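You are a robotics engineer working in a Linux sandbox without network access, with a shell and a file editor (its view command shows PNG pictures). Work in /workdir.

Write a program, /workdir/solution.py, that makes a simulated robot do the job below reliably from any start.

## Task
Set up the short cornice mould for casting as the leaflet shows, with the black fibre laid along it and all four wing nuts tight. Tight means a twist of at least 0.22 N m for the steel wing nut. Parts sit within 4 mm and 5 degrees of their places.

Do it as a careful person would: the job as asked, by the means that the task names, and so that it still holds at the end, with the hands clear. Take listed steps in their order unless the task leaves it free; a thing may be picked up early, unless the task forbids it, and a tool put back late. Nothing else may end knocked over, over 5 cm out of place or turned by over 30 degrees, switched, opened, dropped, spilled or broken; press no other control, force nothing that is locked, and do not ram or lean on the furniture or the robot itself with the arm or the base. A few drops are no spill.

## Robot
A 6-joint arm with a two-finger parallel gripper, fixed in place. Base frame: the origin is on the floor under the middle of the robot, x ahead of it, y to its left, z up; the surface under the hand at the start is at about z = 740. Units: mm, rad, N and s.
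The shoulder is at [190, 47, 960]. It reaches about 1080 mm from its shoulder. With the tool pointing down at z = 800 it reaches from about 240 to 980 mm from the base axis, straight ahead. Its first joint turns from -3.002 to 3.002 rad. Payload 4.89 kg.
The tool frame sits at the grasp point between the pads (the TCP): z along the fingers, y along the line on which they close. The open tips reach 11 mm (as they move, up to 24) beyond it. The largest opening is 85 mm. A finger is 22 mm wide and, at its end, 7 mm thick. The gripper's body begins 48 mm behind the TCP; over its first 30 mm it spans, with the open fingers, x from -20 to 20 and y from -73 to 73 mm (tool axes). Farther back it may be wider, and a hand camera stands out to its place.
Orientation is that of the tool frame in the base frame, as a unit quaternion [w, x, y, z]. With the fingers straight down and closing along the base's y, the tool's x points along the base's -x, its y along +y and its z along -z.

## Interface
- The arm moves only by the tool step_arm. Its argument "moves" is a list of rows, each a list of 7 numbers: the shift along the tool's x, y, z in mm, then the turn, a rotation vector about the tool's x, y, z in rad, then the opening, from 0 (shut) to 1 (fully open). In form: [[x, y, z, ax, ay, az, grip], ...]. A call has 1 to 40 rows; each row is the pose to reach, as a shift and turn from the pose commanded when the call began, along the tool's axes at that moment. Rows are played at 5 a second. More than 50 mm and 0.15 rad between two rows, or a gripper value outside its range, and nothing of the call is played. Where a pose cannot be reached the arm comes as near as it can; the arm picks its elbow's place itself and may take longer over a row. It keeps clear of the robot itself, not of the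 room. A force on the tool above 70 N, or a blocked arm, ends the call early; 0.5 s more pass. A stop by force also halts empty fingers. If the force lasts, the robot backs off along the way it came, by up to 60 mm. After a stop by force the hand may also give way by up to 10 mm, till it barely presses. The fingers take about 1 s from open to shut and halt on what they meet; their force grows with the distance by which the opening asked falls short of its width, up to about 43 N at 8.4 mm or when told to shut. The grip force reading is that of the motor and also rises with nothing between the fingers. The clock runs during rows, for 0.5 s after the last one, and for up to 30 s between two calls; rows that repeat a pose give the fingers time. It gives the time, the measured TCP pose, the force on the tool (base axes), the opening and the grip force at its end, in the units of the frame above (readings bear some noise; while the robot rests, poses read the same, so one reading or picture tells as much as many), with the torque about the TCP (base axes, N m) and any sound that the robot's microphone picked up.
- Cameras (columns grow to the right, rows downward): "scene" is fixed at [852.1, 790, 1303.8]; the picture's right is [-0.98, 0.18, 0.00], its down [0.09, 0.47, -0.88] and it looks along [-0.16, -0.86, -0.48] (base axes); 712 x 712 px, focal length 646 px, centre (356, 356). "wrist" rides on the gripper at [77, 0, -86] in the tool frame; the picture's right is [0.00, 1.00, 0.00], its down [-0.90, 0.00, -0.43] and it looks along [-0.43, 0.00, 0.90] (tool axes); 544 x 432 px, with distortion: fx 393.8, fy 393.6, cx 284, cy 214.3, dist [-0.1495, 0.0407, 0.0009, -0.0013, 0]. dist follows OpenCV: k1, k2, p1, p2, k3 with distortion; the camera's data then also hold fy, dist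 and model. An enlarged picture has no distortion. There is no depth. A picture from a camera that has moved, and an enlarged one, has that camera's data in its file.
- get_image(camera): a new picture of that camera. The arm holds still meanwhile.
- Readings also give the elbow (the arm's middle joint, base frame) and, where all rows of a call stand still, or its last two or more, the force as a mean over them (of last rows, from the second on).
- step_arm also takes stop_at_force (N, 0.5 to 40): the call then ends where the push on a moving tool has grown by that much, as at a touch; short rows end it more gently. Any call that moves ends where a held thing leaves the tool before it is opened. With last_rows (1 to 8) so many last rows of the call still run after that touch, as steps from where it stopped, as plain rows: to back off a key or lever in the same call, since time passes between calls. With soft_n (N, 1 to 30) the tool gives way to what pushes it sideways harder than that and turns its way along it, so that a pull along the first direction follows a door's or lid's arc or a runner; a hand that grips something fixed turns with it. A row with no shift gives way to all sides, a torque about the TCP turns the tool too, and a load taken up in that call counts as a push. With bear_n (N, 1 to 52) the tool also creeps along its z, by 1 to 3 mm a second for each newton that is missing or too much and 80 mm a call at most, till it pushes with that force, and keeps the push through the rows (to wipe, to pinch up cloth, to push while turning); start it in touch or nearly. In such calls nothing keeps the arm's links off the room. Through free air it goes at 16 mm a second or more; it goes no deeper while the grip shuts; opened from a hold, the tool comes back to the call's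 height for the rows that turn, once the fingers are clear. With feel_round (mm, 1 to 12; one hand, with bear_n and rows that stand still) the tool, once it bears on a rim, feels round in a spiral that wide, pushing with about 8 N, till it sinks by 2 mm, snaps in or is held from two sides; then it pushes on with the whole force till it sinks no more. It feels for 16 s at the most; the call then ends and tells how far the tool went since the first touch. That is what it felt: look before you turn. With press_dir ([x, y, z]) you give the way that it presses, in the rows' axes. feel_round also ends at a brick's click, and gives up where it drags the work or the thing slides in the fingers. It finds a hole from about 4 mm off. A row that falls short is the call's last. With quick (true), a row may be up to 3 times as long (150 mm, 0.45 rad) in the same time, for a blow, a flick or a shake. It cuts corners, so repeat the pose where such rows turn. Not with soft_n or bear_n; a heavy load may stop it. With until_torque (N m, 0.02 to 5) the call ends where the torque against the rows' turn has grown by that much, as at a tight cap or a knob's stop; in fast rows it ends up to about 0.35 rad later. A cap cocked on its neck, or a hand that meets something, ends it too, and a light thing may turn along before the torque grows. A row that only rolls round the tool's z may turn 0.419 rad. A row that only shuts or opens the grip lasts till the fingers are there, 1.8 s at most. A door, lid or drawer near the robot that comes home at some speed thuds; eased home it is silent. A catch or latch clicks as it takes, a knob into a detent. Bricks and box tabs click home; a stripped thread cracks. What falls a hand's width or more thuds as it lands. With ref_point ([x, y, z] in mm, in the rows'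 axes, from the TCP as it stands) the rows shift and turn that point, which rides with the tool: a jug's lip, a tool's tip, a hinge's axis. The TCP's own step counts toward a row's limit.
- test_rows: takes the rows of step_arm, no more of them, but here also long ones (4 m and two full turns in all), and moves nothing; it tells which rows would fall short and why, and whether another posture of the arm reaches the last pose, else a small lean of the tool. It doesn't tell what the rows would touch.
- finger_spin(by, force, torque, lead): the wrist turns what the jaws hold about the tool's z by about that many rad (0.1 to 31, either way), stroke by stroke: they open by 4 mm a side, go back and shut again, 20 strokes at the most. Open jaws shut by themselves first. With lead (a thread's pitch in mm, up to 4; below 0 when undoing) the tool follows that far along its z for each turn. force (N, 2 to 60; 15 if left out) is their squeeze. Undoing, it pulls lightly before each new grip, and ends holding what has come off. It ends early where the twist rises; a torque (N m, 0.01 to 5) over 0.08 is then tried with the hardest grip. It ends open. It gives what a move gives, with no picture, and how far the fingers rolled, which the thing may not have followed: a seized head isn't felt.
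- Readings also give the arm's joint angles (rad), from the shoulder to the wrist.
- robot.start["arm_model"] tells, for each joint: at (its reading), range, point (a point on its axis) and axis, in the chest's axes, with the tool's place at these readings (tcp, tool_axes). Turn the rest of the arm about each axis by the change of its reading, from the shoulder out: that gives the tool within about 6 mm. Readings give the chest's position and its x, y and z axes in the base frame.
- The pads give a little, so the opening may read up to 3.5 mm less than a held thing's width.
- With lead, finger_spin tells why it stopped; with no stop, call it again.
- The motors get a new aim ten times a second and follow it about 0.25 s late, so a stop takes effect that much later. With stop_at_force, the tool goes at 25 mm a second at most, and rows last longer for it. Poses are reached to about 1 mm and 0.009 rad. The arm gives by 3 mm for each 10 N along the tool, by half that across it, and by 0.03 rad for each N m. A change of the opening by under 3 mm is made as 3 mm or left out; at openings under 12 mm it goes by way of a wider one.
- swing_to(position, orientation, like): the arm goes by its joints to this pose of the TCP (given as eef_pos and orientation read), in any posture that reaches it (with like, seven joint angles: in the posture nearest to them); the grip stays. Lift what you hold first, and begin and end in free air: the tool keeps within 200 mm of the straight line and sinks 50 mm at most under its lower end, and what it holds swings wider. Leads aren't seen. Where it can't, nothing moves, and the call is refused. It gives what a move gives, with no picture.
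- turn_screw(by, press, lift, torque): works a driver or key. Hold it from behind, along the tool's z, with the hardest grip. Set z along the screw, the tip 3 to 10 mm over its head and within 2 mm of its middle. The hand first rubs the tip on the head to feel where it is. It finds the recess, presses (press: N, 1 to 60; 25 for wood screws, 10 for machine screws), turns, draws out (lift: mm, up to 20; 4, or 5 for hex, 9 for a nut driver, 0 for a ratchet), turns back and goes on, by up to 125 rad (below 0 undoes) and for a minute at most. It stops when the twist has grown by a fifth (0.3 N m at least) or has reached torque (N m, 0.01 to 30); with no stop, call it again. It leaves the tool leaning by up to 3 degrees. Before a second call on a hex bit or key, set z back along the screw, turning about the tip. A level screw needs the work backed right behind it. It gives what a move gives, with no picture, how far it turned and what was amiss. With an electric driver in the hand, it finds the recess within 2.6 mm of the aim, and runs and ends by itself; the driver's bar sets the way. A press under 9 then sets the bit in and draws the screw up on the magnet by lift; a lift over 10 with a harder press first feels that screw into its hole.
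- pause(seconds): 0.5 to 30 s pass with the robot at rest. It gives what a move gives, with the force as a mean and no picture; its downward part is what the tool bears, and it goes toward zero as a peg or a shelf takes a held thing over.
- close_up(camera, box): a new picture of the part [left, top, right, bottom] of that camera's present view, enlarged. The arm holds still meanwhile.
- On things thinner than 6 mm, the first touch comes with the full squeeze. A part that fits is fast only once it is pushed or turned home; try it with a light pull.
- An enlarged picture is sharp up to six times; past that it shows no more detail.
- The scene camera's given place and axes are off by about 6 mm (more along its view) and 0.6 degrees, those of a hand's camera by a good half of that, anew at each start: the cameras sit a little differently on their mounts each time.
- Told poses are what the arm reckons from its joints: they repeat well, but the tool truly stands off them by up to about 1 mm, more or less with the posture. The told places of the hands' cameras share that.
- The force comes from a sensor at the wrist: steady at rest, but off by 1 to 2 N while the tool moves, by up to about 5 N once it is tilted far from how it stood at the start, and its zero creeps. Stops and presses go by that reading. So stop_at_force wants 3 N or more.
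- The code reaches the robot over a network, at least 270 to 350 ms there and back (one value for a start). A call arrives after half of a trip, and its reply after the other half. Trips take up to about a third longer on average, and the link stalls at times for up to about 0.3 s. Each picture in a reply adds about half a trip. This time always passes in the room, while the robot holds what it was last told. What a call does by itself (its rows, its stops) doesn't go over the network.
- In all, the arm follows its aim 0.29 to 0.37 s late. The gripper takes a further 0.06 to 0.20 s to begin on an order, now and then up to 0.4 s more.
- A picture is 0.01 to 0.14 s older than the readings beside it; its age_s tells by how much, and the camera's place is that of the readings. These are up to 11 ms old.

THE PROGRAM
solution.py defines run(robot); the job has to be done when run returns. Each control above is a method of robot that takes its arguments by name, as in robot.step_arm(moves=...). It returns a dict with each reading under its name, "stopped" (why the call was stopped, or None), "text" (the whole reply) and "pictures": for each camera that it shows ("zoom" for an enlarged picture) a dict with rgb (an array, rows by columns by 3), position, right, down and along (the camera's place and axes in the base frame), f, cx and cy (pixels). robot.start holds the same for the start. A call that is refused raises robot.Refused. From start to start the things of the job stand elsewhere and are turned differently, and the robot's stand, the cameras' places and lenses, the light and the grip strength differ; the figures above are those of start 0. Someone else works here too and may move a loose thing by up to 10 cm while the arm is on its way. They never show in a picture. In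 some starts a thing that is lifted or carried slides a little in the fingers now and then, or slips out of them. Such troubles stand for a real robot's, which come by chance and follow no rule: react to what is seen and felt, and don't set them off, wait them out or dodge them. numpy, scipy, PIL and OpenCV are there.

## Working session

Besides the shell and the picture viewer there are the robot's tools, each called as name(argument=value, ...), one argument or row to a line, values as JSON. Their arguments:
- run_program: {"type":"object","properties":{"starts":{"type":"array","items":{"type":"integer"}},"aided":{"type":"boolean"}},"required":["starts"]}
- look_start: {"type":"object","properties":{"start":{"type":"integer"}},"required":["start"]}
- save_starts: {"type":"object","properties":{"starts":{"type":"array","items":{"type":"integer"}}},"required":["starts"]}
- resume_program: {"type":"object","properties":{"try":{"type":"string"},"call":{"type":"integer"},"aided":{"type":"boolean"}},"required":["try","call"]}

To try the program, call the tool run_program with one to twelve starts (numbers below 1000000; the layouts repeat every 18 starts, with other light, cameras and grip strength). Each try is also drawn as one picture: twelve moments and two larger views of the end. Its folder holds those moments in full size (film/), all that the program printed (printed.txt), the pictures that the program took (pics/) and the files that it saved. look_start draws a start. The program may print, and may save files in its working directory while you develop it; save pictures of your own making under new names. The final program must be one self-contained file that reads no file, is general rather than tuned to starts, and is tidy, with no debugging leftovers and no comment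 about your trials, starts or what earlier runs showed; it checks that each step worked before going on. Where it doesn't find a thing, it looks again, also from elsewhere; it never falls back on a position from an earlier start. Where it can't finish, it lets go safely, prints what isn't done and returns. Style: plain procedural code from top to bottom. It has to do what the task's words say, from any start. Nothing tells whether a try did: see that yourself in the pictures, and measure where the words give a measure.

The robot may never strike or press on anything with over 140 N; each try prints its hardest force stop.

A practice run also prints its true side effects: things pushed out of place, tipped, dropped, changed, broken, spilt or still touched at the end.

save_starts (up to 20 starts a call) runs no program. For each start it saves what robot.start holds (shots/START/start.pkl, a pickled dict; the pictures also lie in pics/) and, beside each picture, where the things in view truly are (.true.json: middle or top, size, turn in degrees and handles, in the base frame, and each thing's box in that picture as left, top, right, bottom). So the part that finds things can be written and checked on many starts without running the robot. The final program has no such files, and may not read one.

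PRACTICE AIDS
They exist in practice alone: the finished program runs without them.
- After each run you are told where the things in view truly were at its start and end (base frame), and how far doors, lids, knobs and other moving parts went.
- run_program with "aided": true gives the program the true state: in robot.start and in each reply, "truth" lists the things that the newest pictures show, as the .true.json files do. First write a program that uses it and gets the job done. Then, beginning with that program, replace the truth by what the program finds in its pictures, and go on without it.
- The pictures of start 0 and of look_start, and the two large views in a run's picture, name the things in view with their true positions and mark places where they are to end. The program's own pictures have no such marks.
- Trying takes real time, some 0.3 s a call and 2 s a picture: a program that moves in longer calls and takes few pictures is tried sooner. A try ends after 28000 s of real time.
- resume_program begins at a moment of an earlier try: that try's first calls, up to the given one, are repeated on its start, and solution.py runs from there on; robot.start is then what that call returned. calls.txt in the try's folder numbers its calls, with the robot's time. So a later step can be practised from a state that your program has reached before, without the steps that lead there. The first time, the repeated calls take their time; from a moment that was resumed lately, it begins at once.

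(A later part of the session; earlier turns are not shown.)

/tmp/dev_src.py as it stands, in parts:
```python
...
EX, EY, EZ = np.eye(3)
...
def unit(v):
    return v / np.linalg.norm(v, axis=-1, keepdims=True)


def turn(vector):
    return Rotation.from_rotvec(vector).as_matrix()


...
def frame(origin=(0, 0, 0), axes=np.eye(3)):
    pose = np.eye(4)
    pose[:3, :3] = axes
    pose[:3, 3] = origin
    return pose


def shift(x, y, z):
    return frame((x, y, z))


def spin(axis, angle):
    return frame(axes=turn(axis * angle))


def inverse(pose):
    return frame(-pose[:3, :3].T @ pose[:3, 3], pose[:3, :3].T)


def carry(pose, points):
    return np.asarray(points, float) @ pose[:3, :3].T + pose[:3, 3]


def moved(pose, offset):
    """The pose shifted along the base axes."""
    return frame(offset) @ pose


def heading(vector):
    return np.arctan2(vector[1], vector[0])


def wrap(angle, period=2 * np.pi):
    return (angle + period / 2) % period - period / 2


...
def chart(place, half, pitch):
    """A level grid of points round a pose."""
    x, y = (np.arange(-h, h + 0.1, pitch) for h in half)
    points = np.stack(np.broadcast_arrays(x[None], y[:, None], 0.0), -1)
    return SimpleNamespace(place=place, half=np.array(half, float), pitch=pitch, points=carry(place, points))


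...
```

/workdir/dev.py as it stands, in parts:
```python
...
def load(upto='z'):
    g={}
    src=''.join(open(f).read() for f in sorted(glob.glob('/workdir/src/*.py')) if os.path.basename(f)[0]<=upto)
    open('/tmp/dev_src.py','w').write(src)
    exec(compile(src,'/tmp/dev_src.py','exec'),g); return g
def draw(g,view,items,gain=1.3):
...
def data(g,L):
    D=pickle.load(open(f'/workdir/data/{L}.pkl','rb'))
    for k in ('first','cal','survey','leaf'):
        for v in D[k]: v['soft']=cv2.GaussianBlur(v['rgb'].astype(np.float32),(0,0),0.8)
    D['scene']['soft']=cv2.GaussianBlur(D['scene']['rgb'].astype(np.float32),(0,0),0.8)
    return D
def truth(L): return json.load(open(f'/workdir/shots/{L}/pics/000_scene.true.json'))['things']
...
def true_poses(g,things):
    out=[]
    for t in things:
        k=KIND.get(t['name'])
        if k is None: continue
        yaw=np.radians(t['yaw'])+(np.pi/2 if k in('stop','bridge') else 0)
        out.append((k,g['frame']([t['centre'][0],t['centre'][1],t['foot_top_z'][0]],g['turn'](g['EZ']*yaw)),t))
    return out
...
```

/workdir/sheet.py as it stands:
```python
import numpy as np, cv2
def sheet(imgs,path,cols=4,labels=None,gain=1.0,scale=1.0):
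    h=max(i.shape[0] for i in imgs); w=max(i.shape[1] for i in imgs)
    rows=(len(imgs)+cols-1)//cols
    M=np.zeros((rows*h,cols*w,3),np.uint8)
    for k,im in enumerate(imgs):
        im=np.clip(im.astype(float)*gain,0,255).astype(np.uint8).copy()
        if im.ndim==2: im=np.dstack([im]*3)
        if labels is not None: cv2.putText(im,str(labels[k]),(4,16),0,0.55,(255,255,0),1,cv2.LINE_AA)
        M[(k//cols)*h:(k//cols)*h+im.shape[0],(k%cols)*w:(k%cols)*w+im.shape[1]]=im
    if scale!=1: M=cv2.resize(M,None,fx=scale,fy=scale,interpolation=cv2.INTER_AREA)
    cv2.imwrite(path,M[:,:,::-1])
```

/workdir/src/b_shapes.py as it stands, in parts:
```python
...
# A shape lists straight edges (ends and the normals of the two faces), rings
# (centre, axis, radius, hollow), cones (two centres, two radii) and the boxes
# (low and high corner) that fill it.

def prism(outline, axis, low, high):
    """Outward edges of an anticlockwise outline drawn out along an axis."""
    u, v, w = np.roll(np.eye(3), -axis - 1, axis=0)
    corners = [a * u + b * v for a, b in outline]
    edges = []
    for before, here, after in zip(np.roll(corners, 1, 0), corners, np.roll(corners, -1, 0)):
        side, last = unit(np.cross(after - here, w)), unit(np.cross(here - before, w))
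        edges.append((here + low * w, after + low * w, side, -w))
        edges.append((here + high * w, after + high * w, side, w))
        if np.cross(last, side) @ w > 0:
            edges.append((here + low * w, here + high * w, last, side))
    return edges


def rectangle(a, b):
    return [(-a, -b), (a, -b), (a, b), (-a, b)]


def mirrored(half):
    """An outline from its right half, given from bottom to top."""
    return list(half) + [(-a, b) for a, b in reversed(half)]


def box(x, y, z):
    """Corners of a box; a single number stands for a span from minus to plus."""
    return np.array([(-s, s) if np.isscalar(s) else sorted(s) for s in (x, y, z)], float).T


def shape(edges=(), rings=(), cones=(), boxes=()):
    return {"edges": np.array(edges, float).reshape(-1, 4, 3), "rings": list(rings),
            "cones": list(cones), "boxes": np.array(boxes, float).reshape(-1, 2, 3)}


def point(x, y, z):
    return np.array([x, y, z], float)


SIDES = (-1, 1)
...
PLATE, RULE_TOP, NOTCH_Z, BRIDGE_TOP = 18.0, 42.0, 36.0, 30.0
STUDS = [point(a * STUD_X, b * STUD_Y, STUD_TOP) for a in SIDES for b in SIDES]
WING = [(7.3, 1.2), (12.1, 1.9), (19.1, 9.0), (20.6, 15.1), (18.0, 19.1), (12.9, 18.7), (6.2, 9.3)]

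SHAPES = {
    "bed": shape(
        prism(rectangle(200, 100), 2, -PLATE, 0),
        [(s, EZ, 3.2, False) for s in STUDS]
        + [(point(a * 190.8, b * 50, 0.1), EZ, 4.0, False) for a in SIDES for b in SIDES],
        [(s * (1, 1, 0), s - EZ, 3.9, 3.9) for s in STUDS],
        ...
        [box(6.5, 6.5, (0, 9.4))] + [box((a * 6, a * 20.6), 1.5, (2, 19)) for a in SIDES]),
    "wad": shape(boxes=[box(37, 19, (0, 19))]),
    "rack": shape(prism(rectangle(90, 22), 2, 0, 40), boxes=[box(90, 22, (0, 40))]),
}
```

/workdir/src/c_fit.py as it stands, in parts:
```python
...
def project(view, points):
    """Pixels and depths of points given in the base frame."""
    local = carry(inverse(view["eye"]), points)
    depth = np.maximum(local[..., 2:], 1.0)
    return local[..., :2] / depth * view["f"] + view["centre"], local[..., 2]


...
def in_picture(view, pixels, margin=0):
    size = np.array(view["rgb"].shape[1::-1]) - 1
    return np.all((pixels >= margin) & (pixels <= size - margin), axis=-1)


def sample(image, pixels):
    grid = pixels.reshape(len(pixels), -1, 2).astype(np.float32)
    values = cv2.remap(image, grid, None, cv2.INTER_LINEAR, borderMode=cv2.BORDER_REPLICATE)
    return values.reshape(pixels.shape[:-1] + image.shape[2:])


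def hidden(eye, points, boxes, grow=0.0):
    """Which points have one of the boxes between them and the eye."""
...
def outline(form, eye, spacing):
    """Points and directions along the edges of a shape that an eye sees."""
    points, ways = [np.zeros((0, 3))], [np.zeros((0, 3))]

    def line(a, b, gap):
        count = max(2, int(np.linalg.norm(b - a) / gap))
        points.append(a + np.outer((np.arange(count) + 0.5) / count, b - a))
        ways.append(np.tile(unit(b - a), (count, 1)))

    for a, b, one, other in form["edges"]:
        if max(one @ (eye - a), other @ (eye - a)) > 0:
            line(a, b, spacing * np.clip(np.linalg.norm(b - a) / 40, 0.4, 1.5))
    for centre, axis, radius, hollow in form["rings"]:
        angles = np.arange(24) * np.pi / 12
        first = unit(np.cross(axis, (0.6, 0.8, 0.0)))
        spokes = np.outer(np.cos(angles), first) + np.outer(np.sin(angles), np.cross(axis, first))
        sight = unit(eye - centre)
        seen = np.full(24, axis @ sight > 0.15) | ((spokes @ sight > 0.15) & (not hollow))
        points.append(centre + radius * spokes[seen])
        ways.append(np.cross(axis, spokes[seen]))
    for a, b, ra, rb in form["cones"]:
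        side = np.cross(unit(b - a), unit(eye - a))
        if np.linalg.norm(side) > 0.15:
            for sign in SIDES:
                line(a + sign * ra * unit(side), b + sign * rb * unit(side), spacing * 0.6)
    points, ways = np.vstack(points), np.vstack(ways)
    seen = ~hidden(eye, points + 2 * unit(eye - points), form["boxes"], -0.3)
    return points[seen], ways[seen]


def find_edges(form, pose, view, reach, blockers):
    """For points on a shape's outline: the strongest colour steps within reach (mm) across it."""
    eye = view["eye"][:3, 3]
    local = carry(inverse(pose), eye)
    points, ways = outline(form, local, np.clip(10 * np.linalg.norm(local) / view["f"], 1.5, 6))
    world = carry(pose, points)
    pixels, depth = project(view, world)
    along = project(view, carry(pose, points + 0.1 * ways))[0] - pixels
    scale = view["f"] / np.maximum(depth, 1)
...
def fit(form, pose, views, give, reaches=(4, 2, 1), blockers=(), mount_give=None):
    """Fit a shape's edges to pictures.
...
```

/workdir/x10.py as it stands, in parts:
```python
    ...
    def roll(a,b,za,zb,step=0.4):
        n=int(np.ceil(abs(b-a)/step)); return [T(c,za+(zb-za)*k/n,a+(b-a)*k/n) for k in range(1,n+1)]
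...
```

View /workdir/v/a.png

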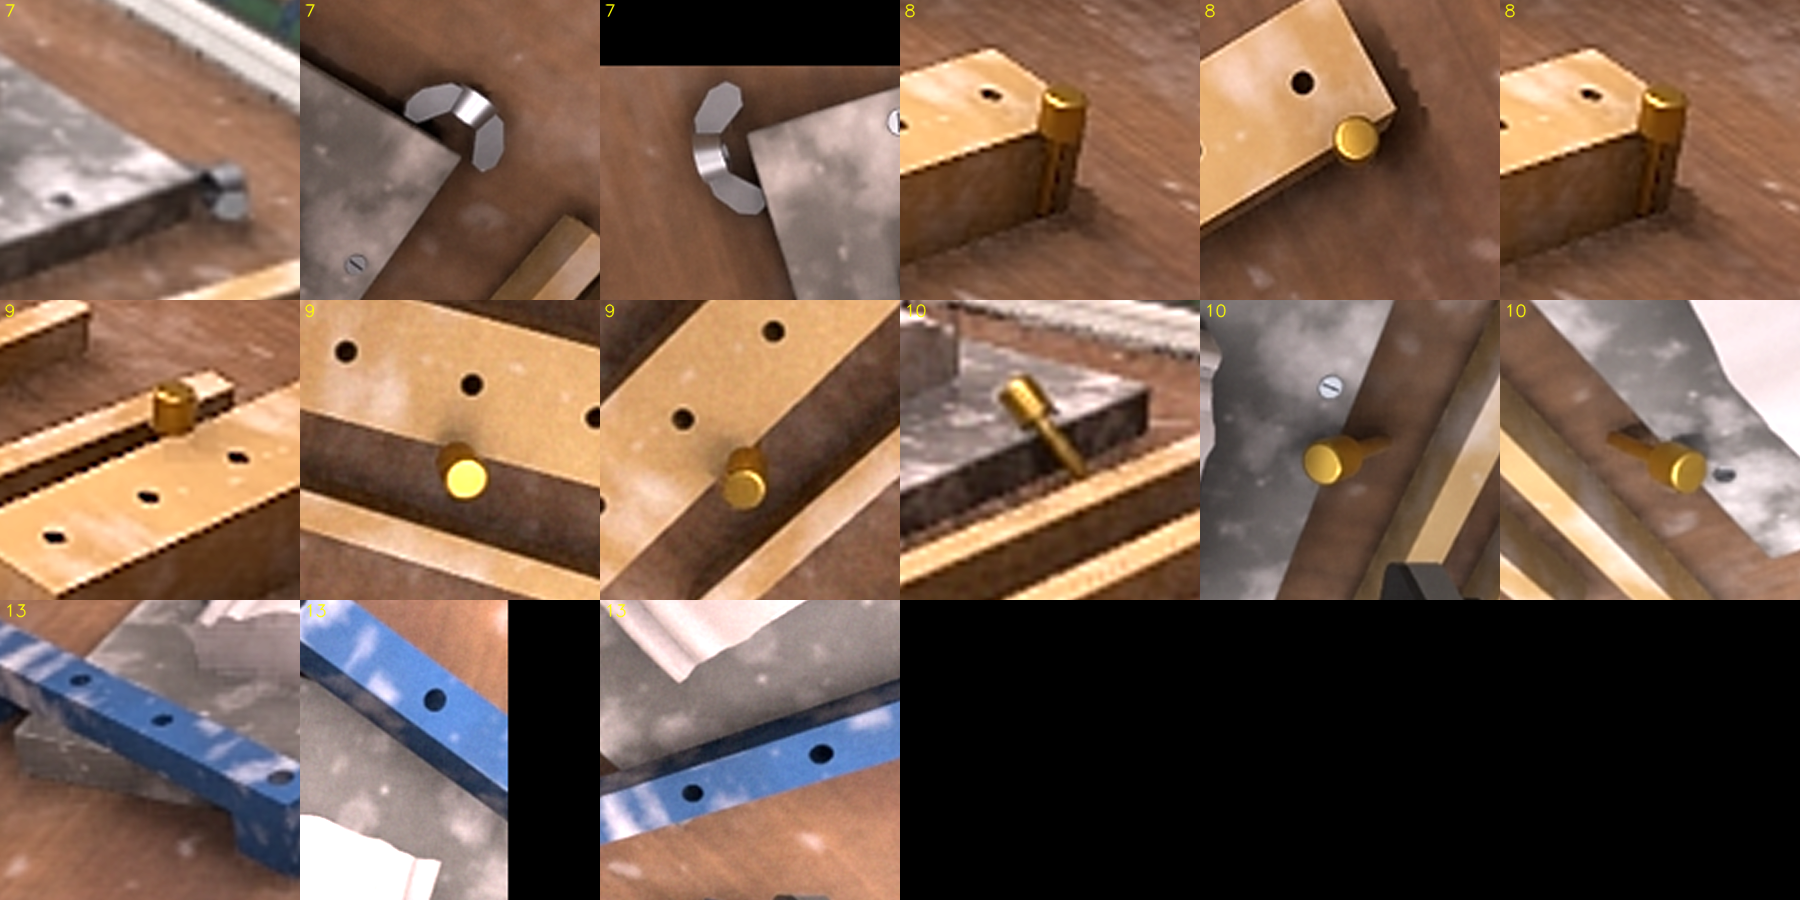

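```bash
cd /workdir && python3 - <<'E'
import re
p='src/b_shapes.py'; s=open(p).read()
s=s.replace('''# (centre, axis, radius, hollow), cones (two centres, two radii) and the boxes
# (low and high corner) that fill it.''','''# (centre, axis, radius, hollow), cones (two centres, two radii), the points that
# span a rounded body, and the boxes (low and high corner) that fill it.''')
s=s.replace('''def shape(edges=(), rings=(), cones=(), boxes=()):
    return {"edges": np.array(edges, float).reshape(-1, 4, 3), "rings": list(rings),
            "cones": list(cones), "boxes": np.array(boxes, float).reshape(-1, 2, 3)}
''','''def corners(boxes):
    picks = np.indices((2, 2, 2)).reshape(3, -1).T
    return boxes[:, picks, [0, 1, 2]]


def shape(edges=(), rings=(), cones=(), body=(), boxes=()):
    return {"edges": np.array(edges, float).reshape(-1, 4, 3), "rings": list(rings), "cones": list(cones),
            "body": np.array(body, float), "boxes": np.array(boxes, float).reshape(-1, 2, 3)}
''')
s=s.replace('''    corners = [a * u + b * v for a, b in outline]
    edges = []
    for before, here, after in zip(np.roll(corners, 1, 0), corners, np.roll(corners, -1, 0)):''','''    bends = [a * u + b * v for a, b in outline]
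    edges = []
    for before, here, after in zip(np.roll(bends, 1, 0), bends, np.roll(bends, -1, 0)):''')
s=s.replace('''(12.9, 18.7), (6.2, 9.3)]
''','''(12.9, 18.7), (6.2, 9.3)]
TEARDROP = [(-36.5, -5), (-33.5, -12), (-27, -18.5), (-15, -21), (0, -19.8), (15, -14), (36.5, -2),
            (36.5, 2.5), (15, 14), (0, 20.2), (-10, 21), (-26, 16.5), (-33.5, 11), (-36.5, 4)]
SLOPE = point(0, np.cos(np.pi / 3), np.sin(np.pi / 3))
SHEET = [point(a * 210, 0, 6) + b * SLOPE for a, b in ((-1, 0), (1, 0), (1, 300), (-1, 300))]
''')
s=s.replace('''    "wad": shape(boxes=[box(37, 19, (0, 19))]),
    "rack": shape(prism(rectangle(90, 22), 2, 0, 40), boxes=[box(90, 22, (0, 40))]),
''','''    "wad": shape(
        body=[((x + 6) * size - 6, y * size, z) for x, y in TEARDROP
              for z, size in ((1, 0.9), (5, 1), (10, 0.96), (15, 0.72), (19, 0.3))],
        boxes=[box((-36, -26), 14, (0, 15)), box((-26, 12), 19, (0, 19)), box((12, 37), 10, (0, 15))]),
    "rack": shape(prism(rectangle(85, 21), 2, 0, 40), boxes=[box(85, 21, (0, 40))]),
    "leaflet": shape(
        [(a, b, -SLOPE * EY, EZ) for a, b in zip(SHEET, np.roll(SHEET, -1, 0))],
        boxes=[box(211, (0, 220), (0, 6))]
        + [box(211, (y, y + 16), (y * 1.73, y * 1.73 + 26)) for y in range(0, 150, 10)] + [box(20, (100, 220), (0, 200))]),
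''')
open(p,'w').write(s)
p='src/c_fit.py'; s=open(p).read()
s=s.replace('''    points, ways = np.vstack(points), np.vstack(ways)
    seen = ~hidden(eye, points + 2 * unit(eye - points), form["boxes"], -0.3)
''','''    if len(form["body"]):
        sights = unit(form["body"] - eye)
        across = np.linalg.svd(sights)[2]
        flat = sights @ across[1:].T / (sights @ across[:1].T)
        rim = form["body"][cv2.convexHull(flat.astype(np.float32), returnPoints=False)[:, 0]]
        for a, b in zip(rim, np.roll(rim, -1, 0)):
            line(a, b, spacing)
        return np.vstack(points), np.vstack(ways)
    points, ways = np.vstack(points), np.vstack(ways)
    seen = ~hidden(eye, points + 2 * unit(eye - points), form["boxes"], -0.3)
''')
open(p,'w').write(s)
E
cat > src/e_find.py <<'E'

# ---------------------------------------------------------------- finding things in pictures

TABLE = 740.0
COUNTS = {"rack": 1, "rule": 2, "lath": 2, "bridge": 2, "stop": 2, "wad": 3, "pin": 4, "nut": 4}


def ramp(value, low, high):
    return np.clip((value - low) / (high - low), 0, 1)


def tint(cell, view, kind):
    """How much each pixel has the colour of a kind of thing, from 0 to 1; the table is the yardstick."""
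    logs = np.log(view["soft"] + 4) - cell.wood
    light = logs[..., 1]
    red, blue = logs[..., 0] - light, logs[..., 2] - light
    warmth = red + 0.9 * blue
    grey = ramp(np.hypot(red + 0.27, blue - 0.29), 0.22, 0.1)
    if kind == "rule":
        return ramp(red, -0.28, -0.42) * ramp(blue, 0.26, 0.18)
    if kind == "bridge":
        return ramp(red, -0.26, -0.34) * ramp(blue, 0.3, 0.4)
    if kind == "stop":
        return ramp(warmth, 0.08, 0.22)
    if kind == "pin":
        return ramp(blue + 0.5 * red - 0.15 * np.clip(light, -1, 1), -0.34, -0.48) * ramp(red, -0.45, -0.35)
    if kind in ("lath", "rack"):
        return ramp(warmth - 0.2 * np.clip(light, 0, 1), -0.08, -0.17) * ramp(red, -0.3, -0.22) * ramp(blue, 0.24, 0.18)
    if kind == "wad":
        return grey * ramp(light, -0.45, -0.75)
    return grey if kind == "nut" else ramp(logs[..., 2], 0.35, 0.6)


def covered(view, pose, boxes, grow=0.0):
    """The pixels on which some boxes lie."""
    mask = np.zeros(view["rgb"].shape[:2], np.uint8)
    shares = np.linspace(0, 1, 7)[:, None, None, None]
    for points in corners(boxes + np.array([[-grow], [grow]])):
        pixels, depth = project(view, carry(pose, points[:, None] * shares + points[None] * (1 - shares)))
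        if (depth > 20).any():
            cv2.fillConvexPoly(mask, cv2.convexHull(np.round(pixels[depth > 20]).astype(np.int32)), 1)
    return mask > 0


def layers(cell, views, kind, known):
    """For each view: the tint of a kind, and which pixels are free of the fingers and of known things."""
    stack = []
    for view in views:
        taken = np.zeros(view["rgb"].shape[:2], bool)
        for pose, boxes, grow in view["blockers"] + known:
            taken |= covered(view, pose, boxes, grow)
        stack.append((view, np.dstack([tint(cell, view, kind), ~taken]).astype(np.float32)))
    return stack


def support(stack, points):
    """The mean tint at points, over the views that see them."""
    total, weights = 0, 1e-3
    for view, layer in stack:
        pixels, depth = project(view, points)
        values = sample(layer, np.clip(pixels, -9, 999))
        weight = values[..., 1] * in_picture(view, pixels) * (depth > 30)
        total, weights = total + weight * values[..., 0], weights + weight
    return total / weights


def chart(place, half, pitch):
    """A level grid of points round a pose."""
    x, y = (np.arange(-h, h + 0.1, pitch) for h in half)
    points = np.stack(np.broadcast_arrays(x[None], y[:, None], 0.0), -1)
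    return SimpleNamespace(place=place, pitch=pitch, points=carry(place, points))


def footprint(grid, stack, levels):
    """For each grid point, how well the column over it has the tint at all these heights."""
    total, weights = 0, 0.05
    for view, layer in stack:
        back, plans = inverse(view["eye"]), []
        lens = np.array([[view["f"], 0, view["centre"][0]], [0, view["f"], view["centre"][1]], [0, 0, 1]])
        for level in levels:
            columns = np.c_[back[:3, :3] @ grid.place[:3, :2] * grid.pitch, carry(back, grid.points[0, 0] + level * EZ)]
            plans.append(cv2.warpPerspective(layer, lens @ columns, grid.points.shape[1::-1],
                                             flags=cv2.INTER_LINEAR | cv2.WARP_INVERSE_MAP))
        plan = np.min(plans, 0)
        total, weights = total + plan[..., 0] * plan[..., 1], weights + plan[..., 1]
    return (total / weights).astype(np.float32)


def patches(grid, evidence, polygon, band, angles):
    """Score, for each grid point, the best turn of a polygon with evidence inside and none round it."""
    best, turns = np.full(evidence.shape, -9, np.float32), np.zeros(evidence.shape, np.float32)
    polygon = np.array(polygon, float)
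    reach = int((np.linalg.norm(polygon, axis=1).max() + band) / grid.pitch) + 2
    for angle in angles:
        drawn = np.zeros((2 * reach + 1,) * 2, np.uint8)
        spots = polygon @ turn(EZ * angle)[:2, :2].T / grid.pitch + reach
        cv2.fillPoly(drawn, [np.round(spots * 16).astype(np.int32)], 1, shift=4)
        inside = ramp(cv2.distanceTransform(drawn, cv2.DIST_L2, 3), 0.3, 1.9)
        outside = cv2.distanceTransform(1 - drawn, cv2.DIST_L2, 3) * grid.pitch
        round_it = (outside > 0) & (outside <= band)
        kernel = inside / inside.sum() - 0.7 * round_it / round_it.sum()
        score = cv2.filter2D(evidence, -1, kernel.astype(np.float32), borderType=cv2.BORDER_CONSTANT)
        turns[score > best] = angle
        best = np.maximum(best, score)
    return best, turns


def peaks(grid, scores, turns, count, spacing):
    """The poses and scores of the highest peaks."""
    scores, found = scores.copy(), []
    for _ in range(count):
        spot = np.unravel_index(scores.argmax(), scores.shape)
        found.append((frame(grid.points[spot], grid.place[:3, :3]) @ spin(EZ, turns[spot]), scores[spot]))
        scores[np.linalg.norm(grid.points - grid.points[spot], axis=-1) < spacing] = -9
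    return found


def bed_guesses(view):
    """Poses at which the picture shows something like the bed with its pale core, the best first."""
    grid = chart(shift(450, 0, TABLE + PLATE + 22), (700, 1000), 5)
    pixels, depth = project(view, grid.points)
    radius = np.linalg.norm(grid.points[..., :2], axis=-1)
    seen = in_picture(view, pixels) & (depth > 100)
    pale = np.log(sample(view["soft"], pixels)[..., 2] + 5)
    pale = np.where(seen, pale, pale[seen].max() if seen.any() else 0).astype(np.float32)
    disc = cv2.getStructuringElement(cv2.MORPH_ELLIPSE, (41, 41))
    evidence = np.clip(pale - cv2.morphologyEx(cv2.blur(pale, (3, 3)), cv2.MORPH_OPEN, disc), 0, 1) * seen
    scores, turns = patches(grid, evidence.astype(np.float32), rectangle(150, 55), 30, np.arange(36) * np.pi / 36)
    scores[(radius < 350) | (radius > 1050)] = -9
    guesses = []
    for pose, score in peaks(grid, scores, turns, 10, 70):
        pose = moved(pose, -22 * EZ) @ spin(EZ, np.pi * (pose[:3, 1] @ (pose[:3, 3] * (1, 1, 0)) < 0))
        pose, share, _ = fit(SHAPES["bed"], pose, [view], (20, 20, 5, 0, 0, 0.1), (25, 12, 6))
        guesses.append((score, share, pose))
    return sorted(guesses, key=lambda guess: -guess[1] - 0.5 * guess[0])[:3]


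def wood_colour(bed, views):
    """The table's colour (as logarithms): the commonest one round the bed."""
    points = chart(bed @ shift(0, 0, -PLATE), (500, 240), 20).points.reshape(-1, 3)
    points = points[abs(carry(inverse(bed), points)[:, 0]) > 230]
    colours = []
    for view in views:
        pixels, depth = project(view, points)
        colours.append(sample(view["soft"], np.clip(pixels, -9, 999))[in_picture(view, pixels) & (depth > 100)])
    logs = np.log(np.vstack(colours) + 4)
    middle = np.median(logs, 0)
    for reach in (0.3, 0.2):
        middle = np.median(logs[np.linalg.norm(logs - middle, axis=1) < reach], 0)
    return middle.astype(np.float32)


def blockers(cell, *but):
    return [(thing.pose, SHAPES[thing.kind]["boxes"], 1.0) for thing in cell.things
            if not any(thing is other for other in but)]


def find_leaflet(cell, views):
    """The leaflet's pose, from its pale margin against what lies round it, and how well it fits."""
    def margin(inset):
        return [point(x, 0, 6) + inset * SLOPE for x in np.linspace(-190, 190, 8)] + [
            point(side * (210 - inset), 0, 6) + up * SLOPE for side in SIDES for up in np.linspace(20, 280, 6)]

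    stack = layers(cell, views, "leaflet", [])
    offsets = chart(cell.bed.pose @ shift(0, 220, -PLATE), (300, 100), 8).points.reshape(-1, 1, 3)
    options = []
    for yaw in np.linspace(-0.4, 0.4, 21):
        axes = (cell.bed.pose @ spin(EZ, yaw))[:3, :3]
        score = (support(stack, offsets + margin(6) @ axes.T) - support(stack, offsets + margin(-10) @ axes.T)).mean(1)
        options.append((score.max(), frame(offsets[score.argmax(), 0], axes)))
    pose = max(options, key=lambda option: option[0])[1]
    return fit(SHAPES["leaflet"], pose, views, (10, 10, 0, 0, 0, 0.05), (12, 6, 3))[:2]


def resting(kind, roll):
    """A thing rolled about its length, on the table round the origin, and its size as it lies."""
    points = carry(spin(EX, roll), corners(SHAPES[kind]["boxes"]).reshape(-1, 3))
    low, high = points.min(0), points.max(0)
    return frame(-(low + high) * (0.5, 0.5, 0) - low * EZ) @ spin(EX, roll), high - low


def plan_view(kind, roll):
    """The outline of a resting thing from above, and heights at which it fills that outline."""
    rest, size = resting(kind, roll)
    if kind == "wad":
        return TEARDROP, (6, 11)
    if kind == "nut" and roll:
        return carry(rest, [(x, 0, z) for x, z in mirrored([(7.5, 0)] + WING)])[:, :2], (7.5,)
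    height = {"rule": RULE_TOP, "stop": NOTCH_Z}.get(kind, size[2]) if not roll else size[2]
    return rectangle(*size[:2] / 2), (height * (0.65 if kind == "bridge" else 0.3), height * 0.9)


ROLLS = {"rack": (0,), "wad": (0,), "nut": (1,), "rule": (0,), "lath": (0,), "bridge": (0,), "stop": (0,)}


def find_lying(cell, kind, views, grid, known):
    """The pose of the best match for a kind of thing on the table, and how sure that is."""
    stack, options = layers(cell, views, kind, known), []
    for quarter in ROLLS[kind]:
        polygon, levels = plan_view(kind, quarter * np.pi / 2)
        count = int(np.clip(np.abs(polygon).max() / 2.2, 18, 80))
        angles = np.arange(count * (2 if kind in ("wad", "nut") else 1)) * np.pi / count
        scores, turns = patches(grid, footprint(grid, stack, levels), polygon, 5, angles)
        for spot, score in peaks(grid, scores, turns, 3 if kind == "nut" else 1, 25):
            for flip in (0, np.pi) if kind == "rule" else (0,):
                pose = spot @ spin(EZ, flip) @ resting(kind, quarter * np.pi / 2)[0]
                pose, share = settle(cell, kind, pose, views, (6, 3, 2))
                options.append((score, share, pose))
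    return max(options, key=lambda option: option[0] + option[1])


def settle(cell, kind, pose, views, reaches, *but):
    """Fit a thing that rests on something level."""
    level = abs(pose[2, :3]) > 0.7
    give = np.r_[np.where(level, 0.4, 4.0), np.where(level, 0.15, 0.002)]
    return fit(SHAPES[kind], pose, views, give, reaches, blockers(cell, *but))[:2]


def find_pin(cell, views, grid, known):
    """The pose of the best match for a pin, which may stand, lean or lie, and how sure that is."""
    stack, heads = layers(cell, views, "pin", known), []
    disc = [(6.5 * np.cos(a), 6.5 * np.sin(a)) for a in np.arange(12) * np.pi / 6]
    for level in (7.5, 15.5, 23.5, 31.5, 39.5, 47.5):
        scores, turns = patches(grid, footprint(grid, stack, (level - 4, level + 4)), disc, 4, [0])
        spot, score = peaks(grid, scores, turns, 1, 0)[0]
        heads.append((score + 0.1 * (level == 39.5), spot[:3, 3] + level * EZ))
    score, head = max(heads, key=lambda option: option[0])
    poses = [frame(head) @ spin(EZ, yaw) @ spin(EX, lean) @ shift(0, 0, -39.5)
             for lean in np.radians([0, 25, 40, 55, 70, 85]) for yaw in np.arange(24 if lean else 1) * np.pi / 12]
    shanks = np.array([carry(pose, np.outer(np.arange(2, 32, 4), EZ)) for pose in poses])
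    merits = support(stack, shanks).mean(1) - abs(shanks[:, 0, 2] - TABLE - 3) / 60
    merits[0] += 0.3
    pose = poses[merits.argmax()]
    give = (3, 3, 3, 0.15, 0.15, 0) if merits.argmax() else (3, 3, 3, 0.01, 0.01, 0)
    pose, share, _ = fit(SHAPES["pin"], pose, views, give, (4, 2, 1.5), blockers(cell))
    return score, share, pose


def find(cell, kind, views, grid):
    """Find one more thing of a kind, beside those that are known."""
    hiding = {"pin": ("pin", "leaflet", "bed"), "nut": tuple(SHAPES)}.get(kind, (kind, "rack", "leaflet"))
    known = [(thing.pose, SHAPES[thing.kind]["boxes"], 1.5) for thing in cell.things if thing.kind in hiding]
    return find_pin(cell, views, grid, known) if kind == "pin" else find_lying(cell, kind, views, grid, known)
E
cat > t9.py <<'E'
from dev import *
g=load(); globals().update(g)
np.set_printoptions(suppress=True,precision=1,linewidth=200)
Ls=[int(a) for a in sys.argv[1:]] or range(18)
for L in Ls:
    D=data(g,L); bed=D['bed']; t0=time.time()
    cell=SimpleNamespace(things=[SimpleNamespace(kind='bed',pose=bed)]); cell.bed=cell.things[0]
    V=D['survey']+D['leaf']
    cell.wood=wood_colour(bed,D['survey'])
    p,s=find_leaflet(cell,V); cell.things.append(SimpleNamespace(kind='leaflet',pose=p))
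    out=[f'L{L} leaf {(inverse(bed)@p)[:2,3]} {np.degrees(heading((inverse(bed)@p)[:3,0])):.0f} {s:.2f}']
    grid=chart(bed@shift(0,40,-PLATE),(680,360),2)
    T=true_poses(g,truth(L))
    for kind,n in COUNTS.items():
        o=kind
        for i in range(n+1):
            score,share,p=find(cell,kind,V,grid)
            if i==n: o+=f' | x {score:.2f}/{share:.2f}'; break
            cell.things.append(SimpleNamespace(kind=kind,pose=p))
            c=carry(p,corners(SHAPES[kind]['boxes']).reshape(-1,3)); c=carry(p,(SHAPES[kind]['boxes'].min((0,1))+SHAPES[kind]['boxes'].max((0,1)))/2)
            e=[(np.linalg.norm(c-t['centre']),np.degrees(wrap(heading(p[:3,0])-heading(q[:3,0]),2*np.pi if k in('rule','wad') else np.pi)),t) for k,q,t in T if k==kind]
            d,a,t=min(e,key=lambda x:x[0]) if e else (0,0,None)
            o+=f' | {score:.2f}/{share:.2f}'+(f' {d:.1f}' if kind not in('rack',) and (kind!='nut' or d<20) else '')+(f' {a:.0f}°' if kind not in('pin','nut','rack') and abs(a)>1.5 else '')+(f' tilt{np.degrees(np.arccos(min(1,p[2,2]))):.0f}' if kind=='pin' and p[2,2]<.995 else '')
        out.append(o)
    print(f'{time.time()-t0:.0f}s','\n   '.join(out),flush=True)
    pickle.dump([(t.kind,t.pose) for t in cell.things],open(f'data/things{L}.pkl','wb'))
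E
python3 t9.py 0 8 10
```

```text
Traceback (most recent call last):
  File "/workdir/t9.py", line 17, in <module>
    score,share,p=find(cell,kind,V,grid)
                  ~~~~^^^^^^^^^^^^^^^^^^
  File "/tmp/dev_src.py", line 770, in find
    return find_pin(cell, views, grid, known) if kind == "pin" else find_lying(cell, kind, views, grid, known)
                                                                    ~~~~~~~~~~^^^^^^^^^^^^^^^^^^^^^^^^^^^^^^^^
  File "/tmp/dev_src.py", line 727, in find_lying
    polygon, levels = plan_view(kind, quarter * np.pi / 2)
                      ~~~~~~~~~^^^^^^^^^^^^^^^^^^^^^^^^^^^
  File "/tmp/dev_src.py", line 711, in plan_view
    rest, size = resting(kind, roll)
                 ~~~~~~~^^^^^^^^^^^^
  File "/tmp/dev_src.py", line 705, in resting
    low, high = points.min(0), points.max(0)
                ~~~~~~~~~~^^^
ValueError: zero-size array to reduction operation minimum which has no identity
```

```bash
cd /workdir && sed -i 's/def shape(edges=(), rings=(), cones=(), body=(), boxes=()):/def shape(edges=(), rings=(), cones=(), boxes=(), body=()):/' src/b_shapes.py && python3 t9.py 0 8 10
```

```text
20s L0 leaf [ 15.  197.7] 8 1.00
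   rack | 0.69/0.72 | x 0.25/0.41
   rule | 0.77/0.87 0.3 180° | 0.71/0.96 0.7 -180° | x 0.00/0.50
   lath | 0.84/0.95 1.6 | 0.72/0.92 0.7 | x 0.17/0.80
   bridge | 0.74/0.95 0.3 | 0.73/0.96 0.7 | x 0.00/0.42
   stop | 0.64/0.91 0.7 | 0.54/0.95 0.7 | x 0.01/0.42
   wad | 0.87/0.75 1.5 5° | 0.85/0.76 1.8 3° | 0.84/0.73 1.5 -3° | x 0.46/0.28
   pin | 0.92/0.83 9.9 tilt23 | 0.92/0.79 2.0 | 0.92/0.82 2.2 | 0.90/0.96 2.5 | x 0.10/0.45
   nut | 0.81/0.91 1.3 | 0.82/0.88 | 0.80/0.86 | 0.82/0.79 | x 0.58/0.59
20s L8 leaf [ 62.1 212. ] -4 1.00
   rack | 0.63/0.87 | x 0.26/0.40
   rule | 0.80/0.92 1.1 -180° | 0.67/0.95 1.7 180° | x 0.00/0.24
   lath | 0.77/0.93 1.2 | 0.70/0.93 1.4 | x 0.06/0.47
   bridge | 0.80/0.98 2.0 | 0.74/0.96 1.9 | x 0.00/0.46
   stop | 0.64/0.96 1.2 | 0.62/0.92 1.8 | x 0.05/0.52
   wad | 0.88/0.89 1.5 -3° | 0.86/0.89 2.2 | 0.85/0.80 1.4 3° | x 0.41/0.69
   pin | 0.88/0.94 3.2 | 0.88/0.86 3.8 | 0.88/0.94 3.3 | 0.80/0.98 2.7 | x 0.10/0.44
   nut | 0.87/0.92 | 0.80/0.87 | 0.82/0.82 | 0.78/0.86 1.1 | x 0.56/0.77
18s L10 leaf [ 24.2 168.5] 4 1.00
   rack | 0.66/0.78 | x 0.25/0.39
   rule | 0.78/0.91 1.3 180° | 0.67/0.92 2.2 -180° | x 0.00/0.31
   lath | 0.78/0.80 2.1 | 0.73/0.83 2.3 | x 0.14/0.47
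   bridge | 0.77/0.93 1.5 | 0.76/0.94 1.5 | x 0.00/0.31
   stop | 0.64/0.90 1.2 | 0.52/0.92 1.1 | x 0.00/0.43
   wad | 0.90/0.72 1.3 4° | 0.87/0.86 2.0 -2° | 0.87/0.77 2.2 4° | x 0.39/0.66
   pin | 0.90/0.84 3.1 | 0.88/0.97 3.4 | 0.86/0.97 3.8 | 0.30/0.56 13.5 tilt48 | x 0.10/0.33
   nut | 0.86/0.87 | 0.81/0.85 | 0.81/0.84 1.3 | 0.82/0.82 | x 0.53/0.47
```

```bash
cd /workdir && python3 - <<'E'
from dev import *
g=load(); globals().update(g)
np.set_printoptions(suppress=True,precision=1,linewidth=200)
ims=[]
for L in (0,8):
    D=data(g,L); TH=pickle.load(open(f'data/things{L}.pkl','rb'))
    for k,p in TH:
        if k!='pin': continue
        c=carry(p,[0,0,23.5]); t=min((t for kk,q,t in true_poses(g,truth(L)) if kk==k),key=lambda t:np.linalg.norm(c-t['centre']))
        print(L,c-t['centre'])
        n=0
        for v in D['survey']+D['leaf']:
            u,d=project(v,c)
            if in_picture(v,u,20) and n<3:
                s=80*v['f']/d/200; M=np.array([[s,0,u[0]-100*s],[0,s,u[1]-100*s]])
                z=dict(v,rgb=cv2.warpAffine(v['rgb'],M,(200,200),flags=cv2.INTER_CUBIC|cv2.WARP_INVERSE_MAP),f=v['f']/s,centre=(v['centre']-M[:,2])/s)
                ims.append(draw(g,z,[('pin',p)])); n+=1
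sheet(ims,'v/a.png',cols=8)
E
```

```text
0 [-8.4  5.1  0.7]
0 [-0.2  0.2  2. ]
0 [-0.4 -1.   1.9]
0 [-0.5  0.7  2.3]
8 [-0.5 -0.4  3.1]
8 [0.5 0.5 3.7]
8 [-0.2 -0.7  3.3]
8 [ 0.5 -0.1  2.6]
```

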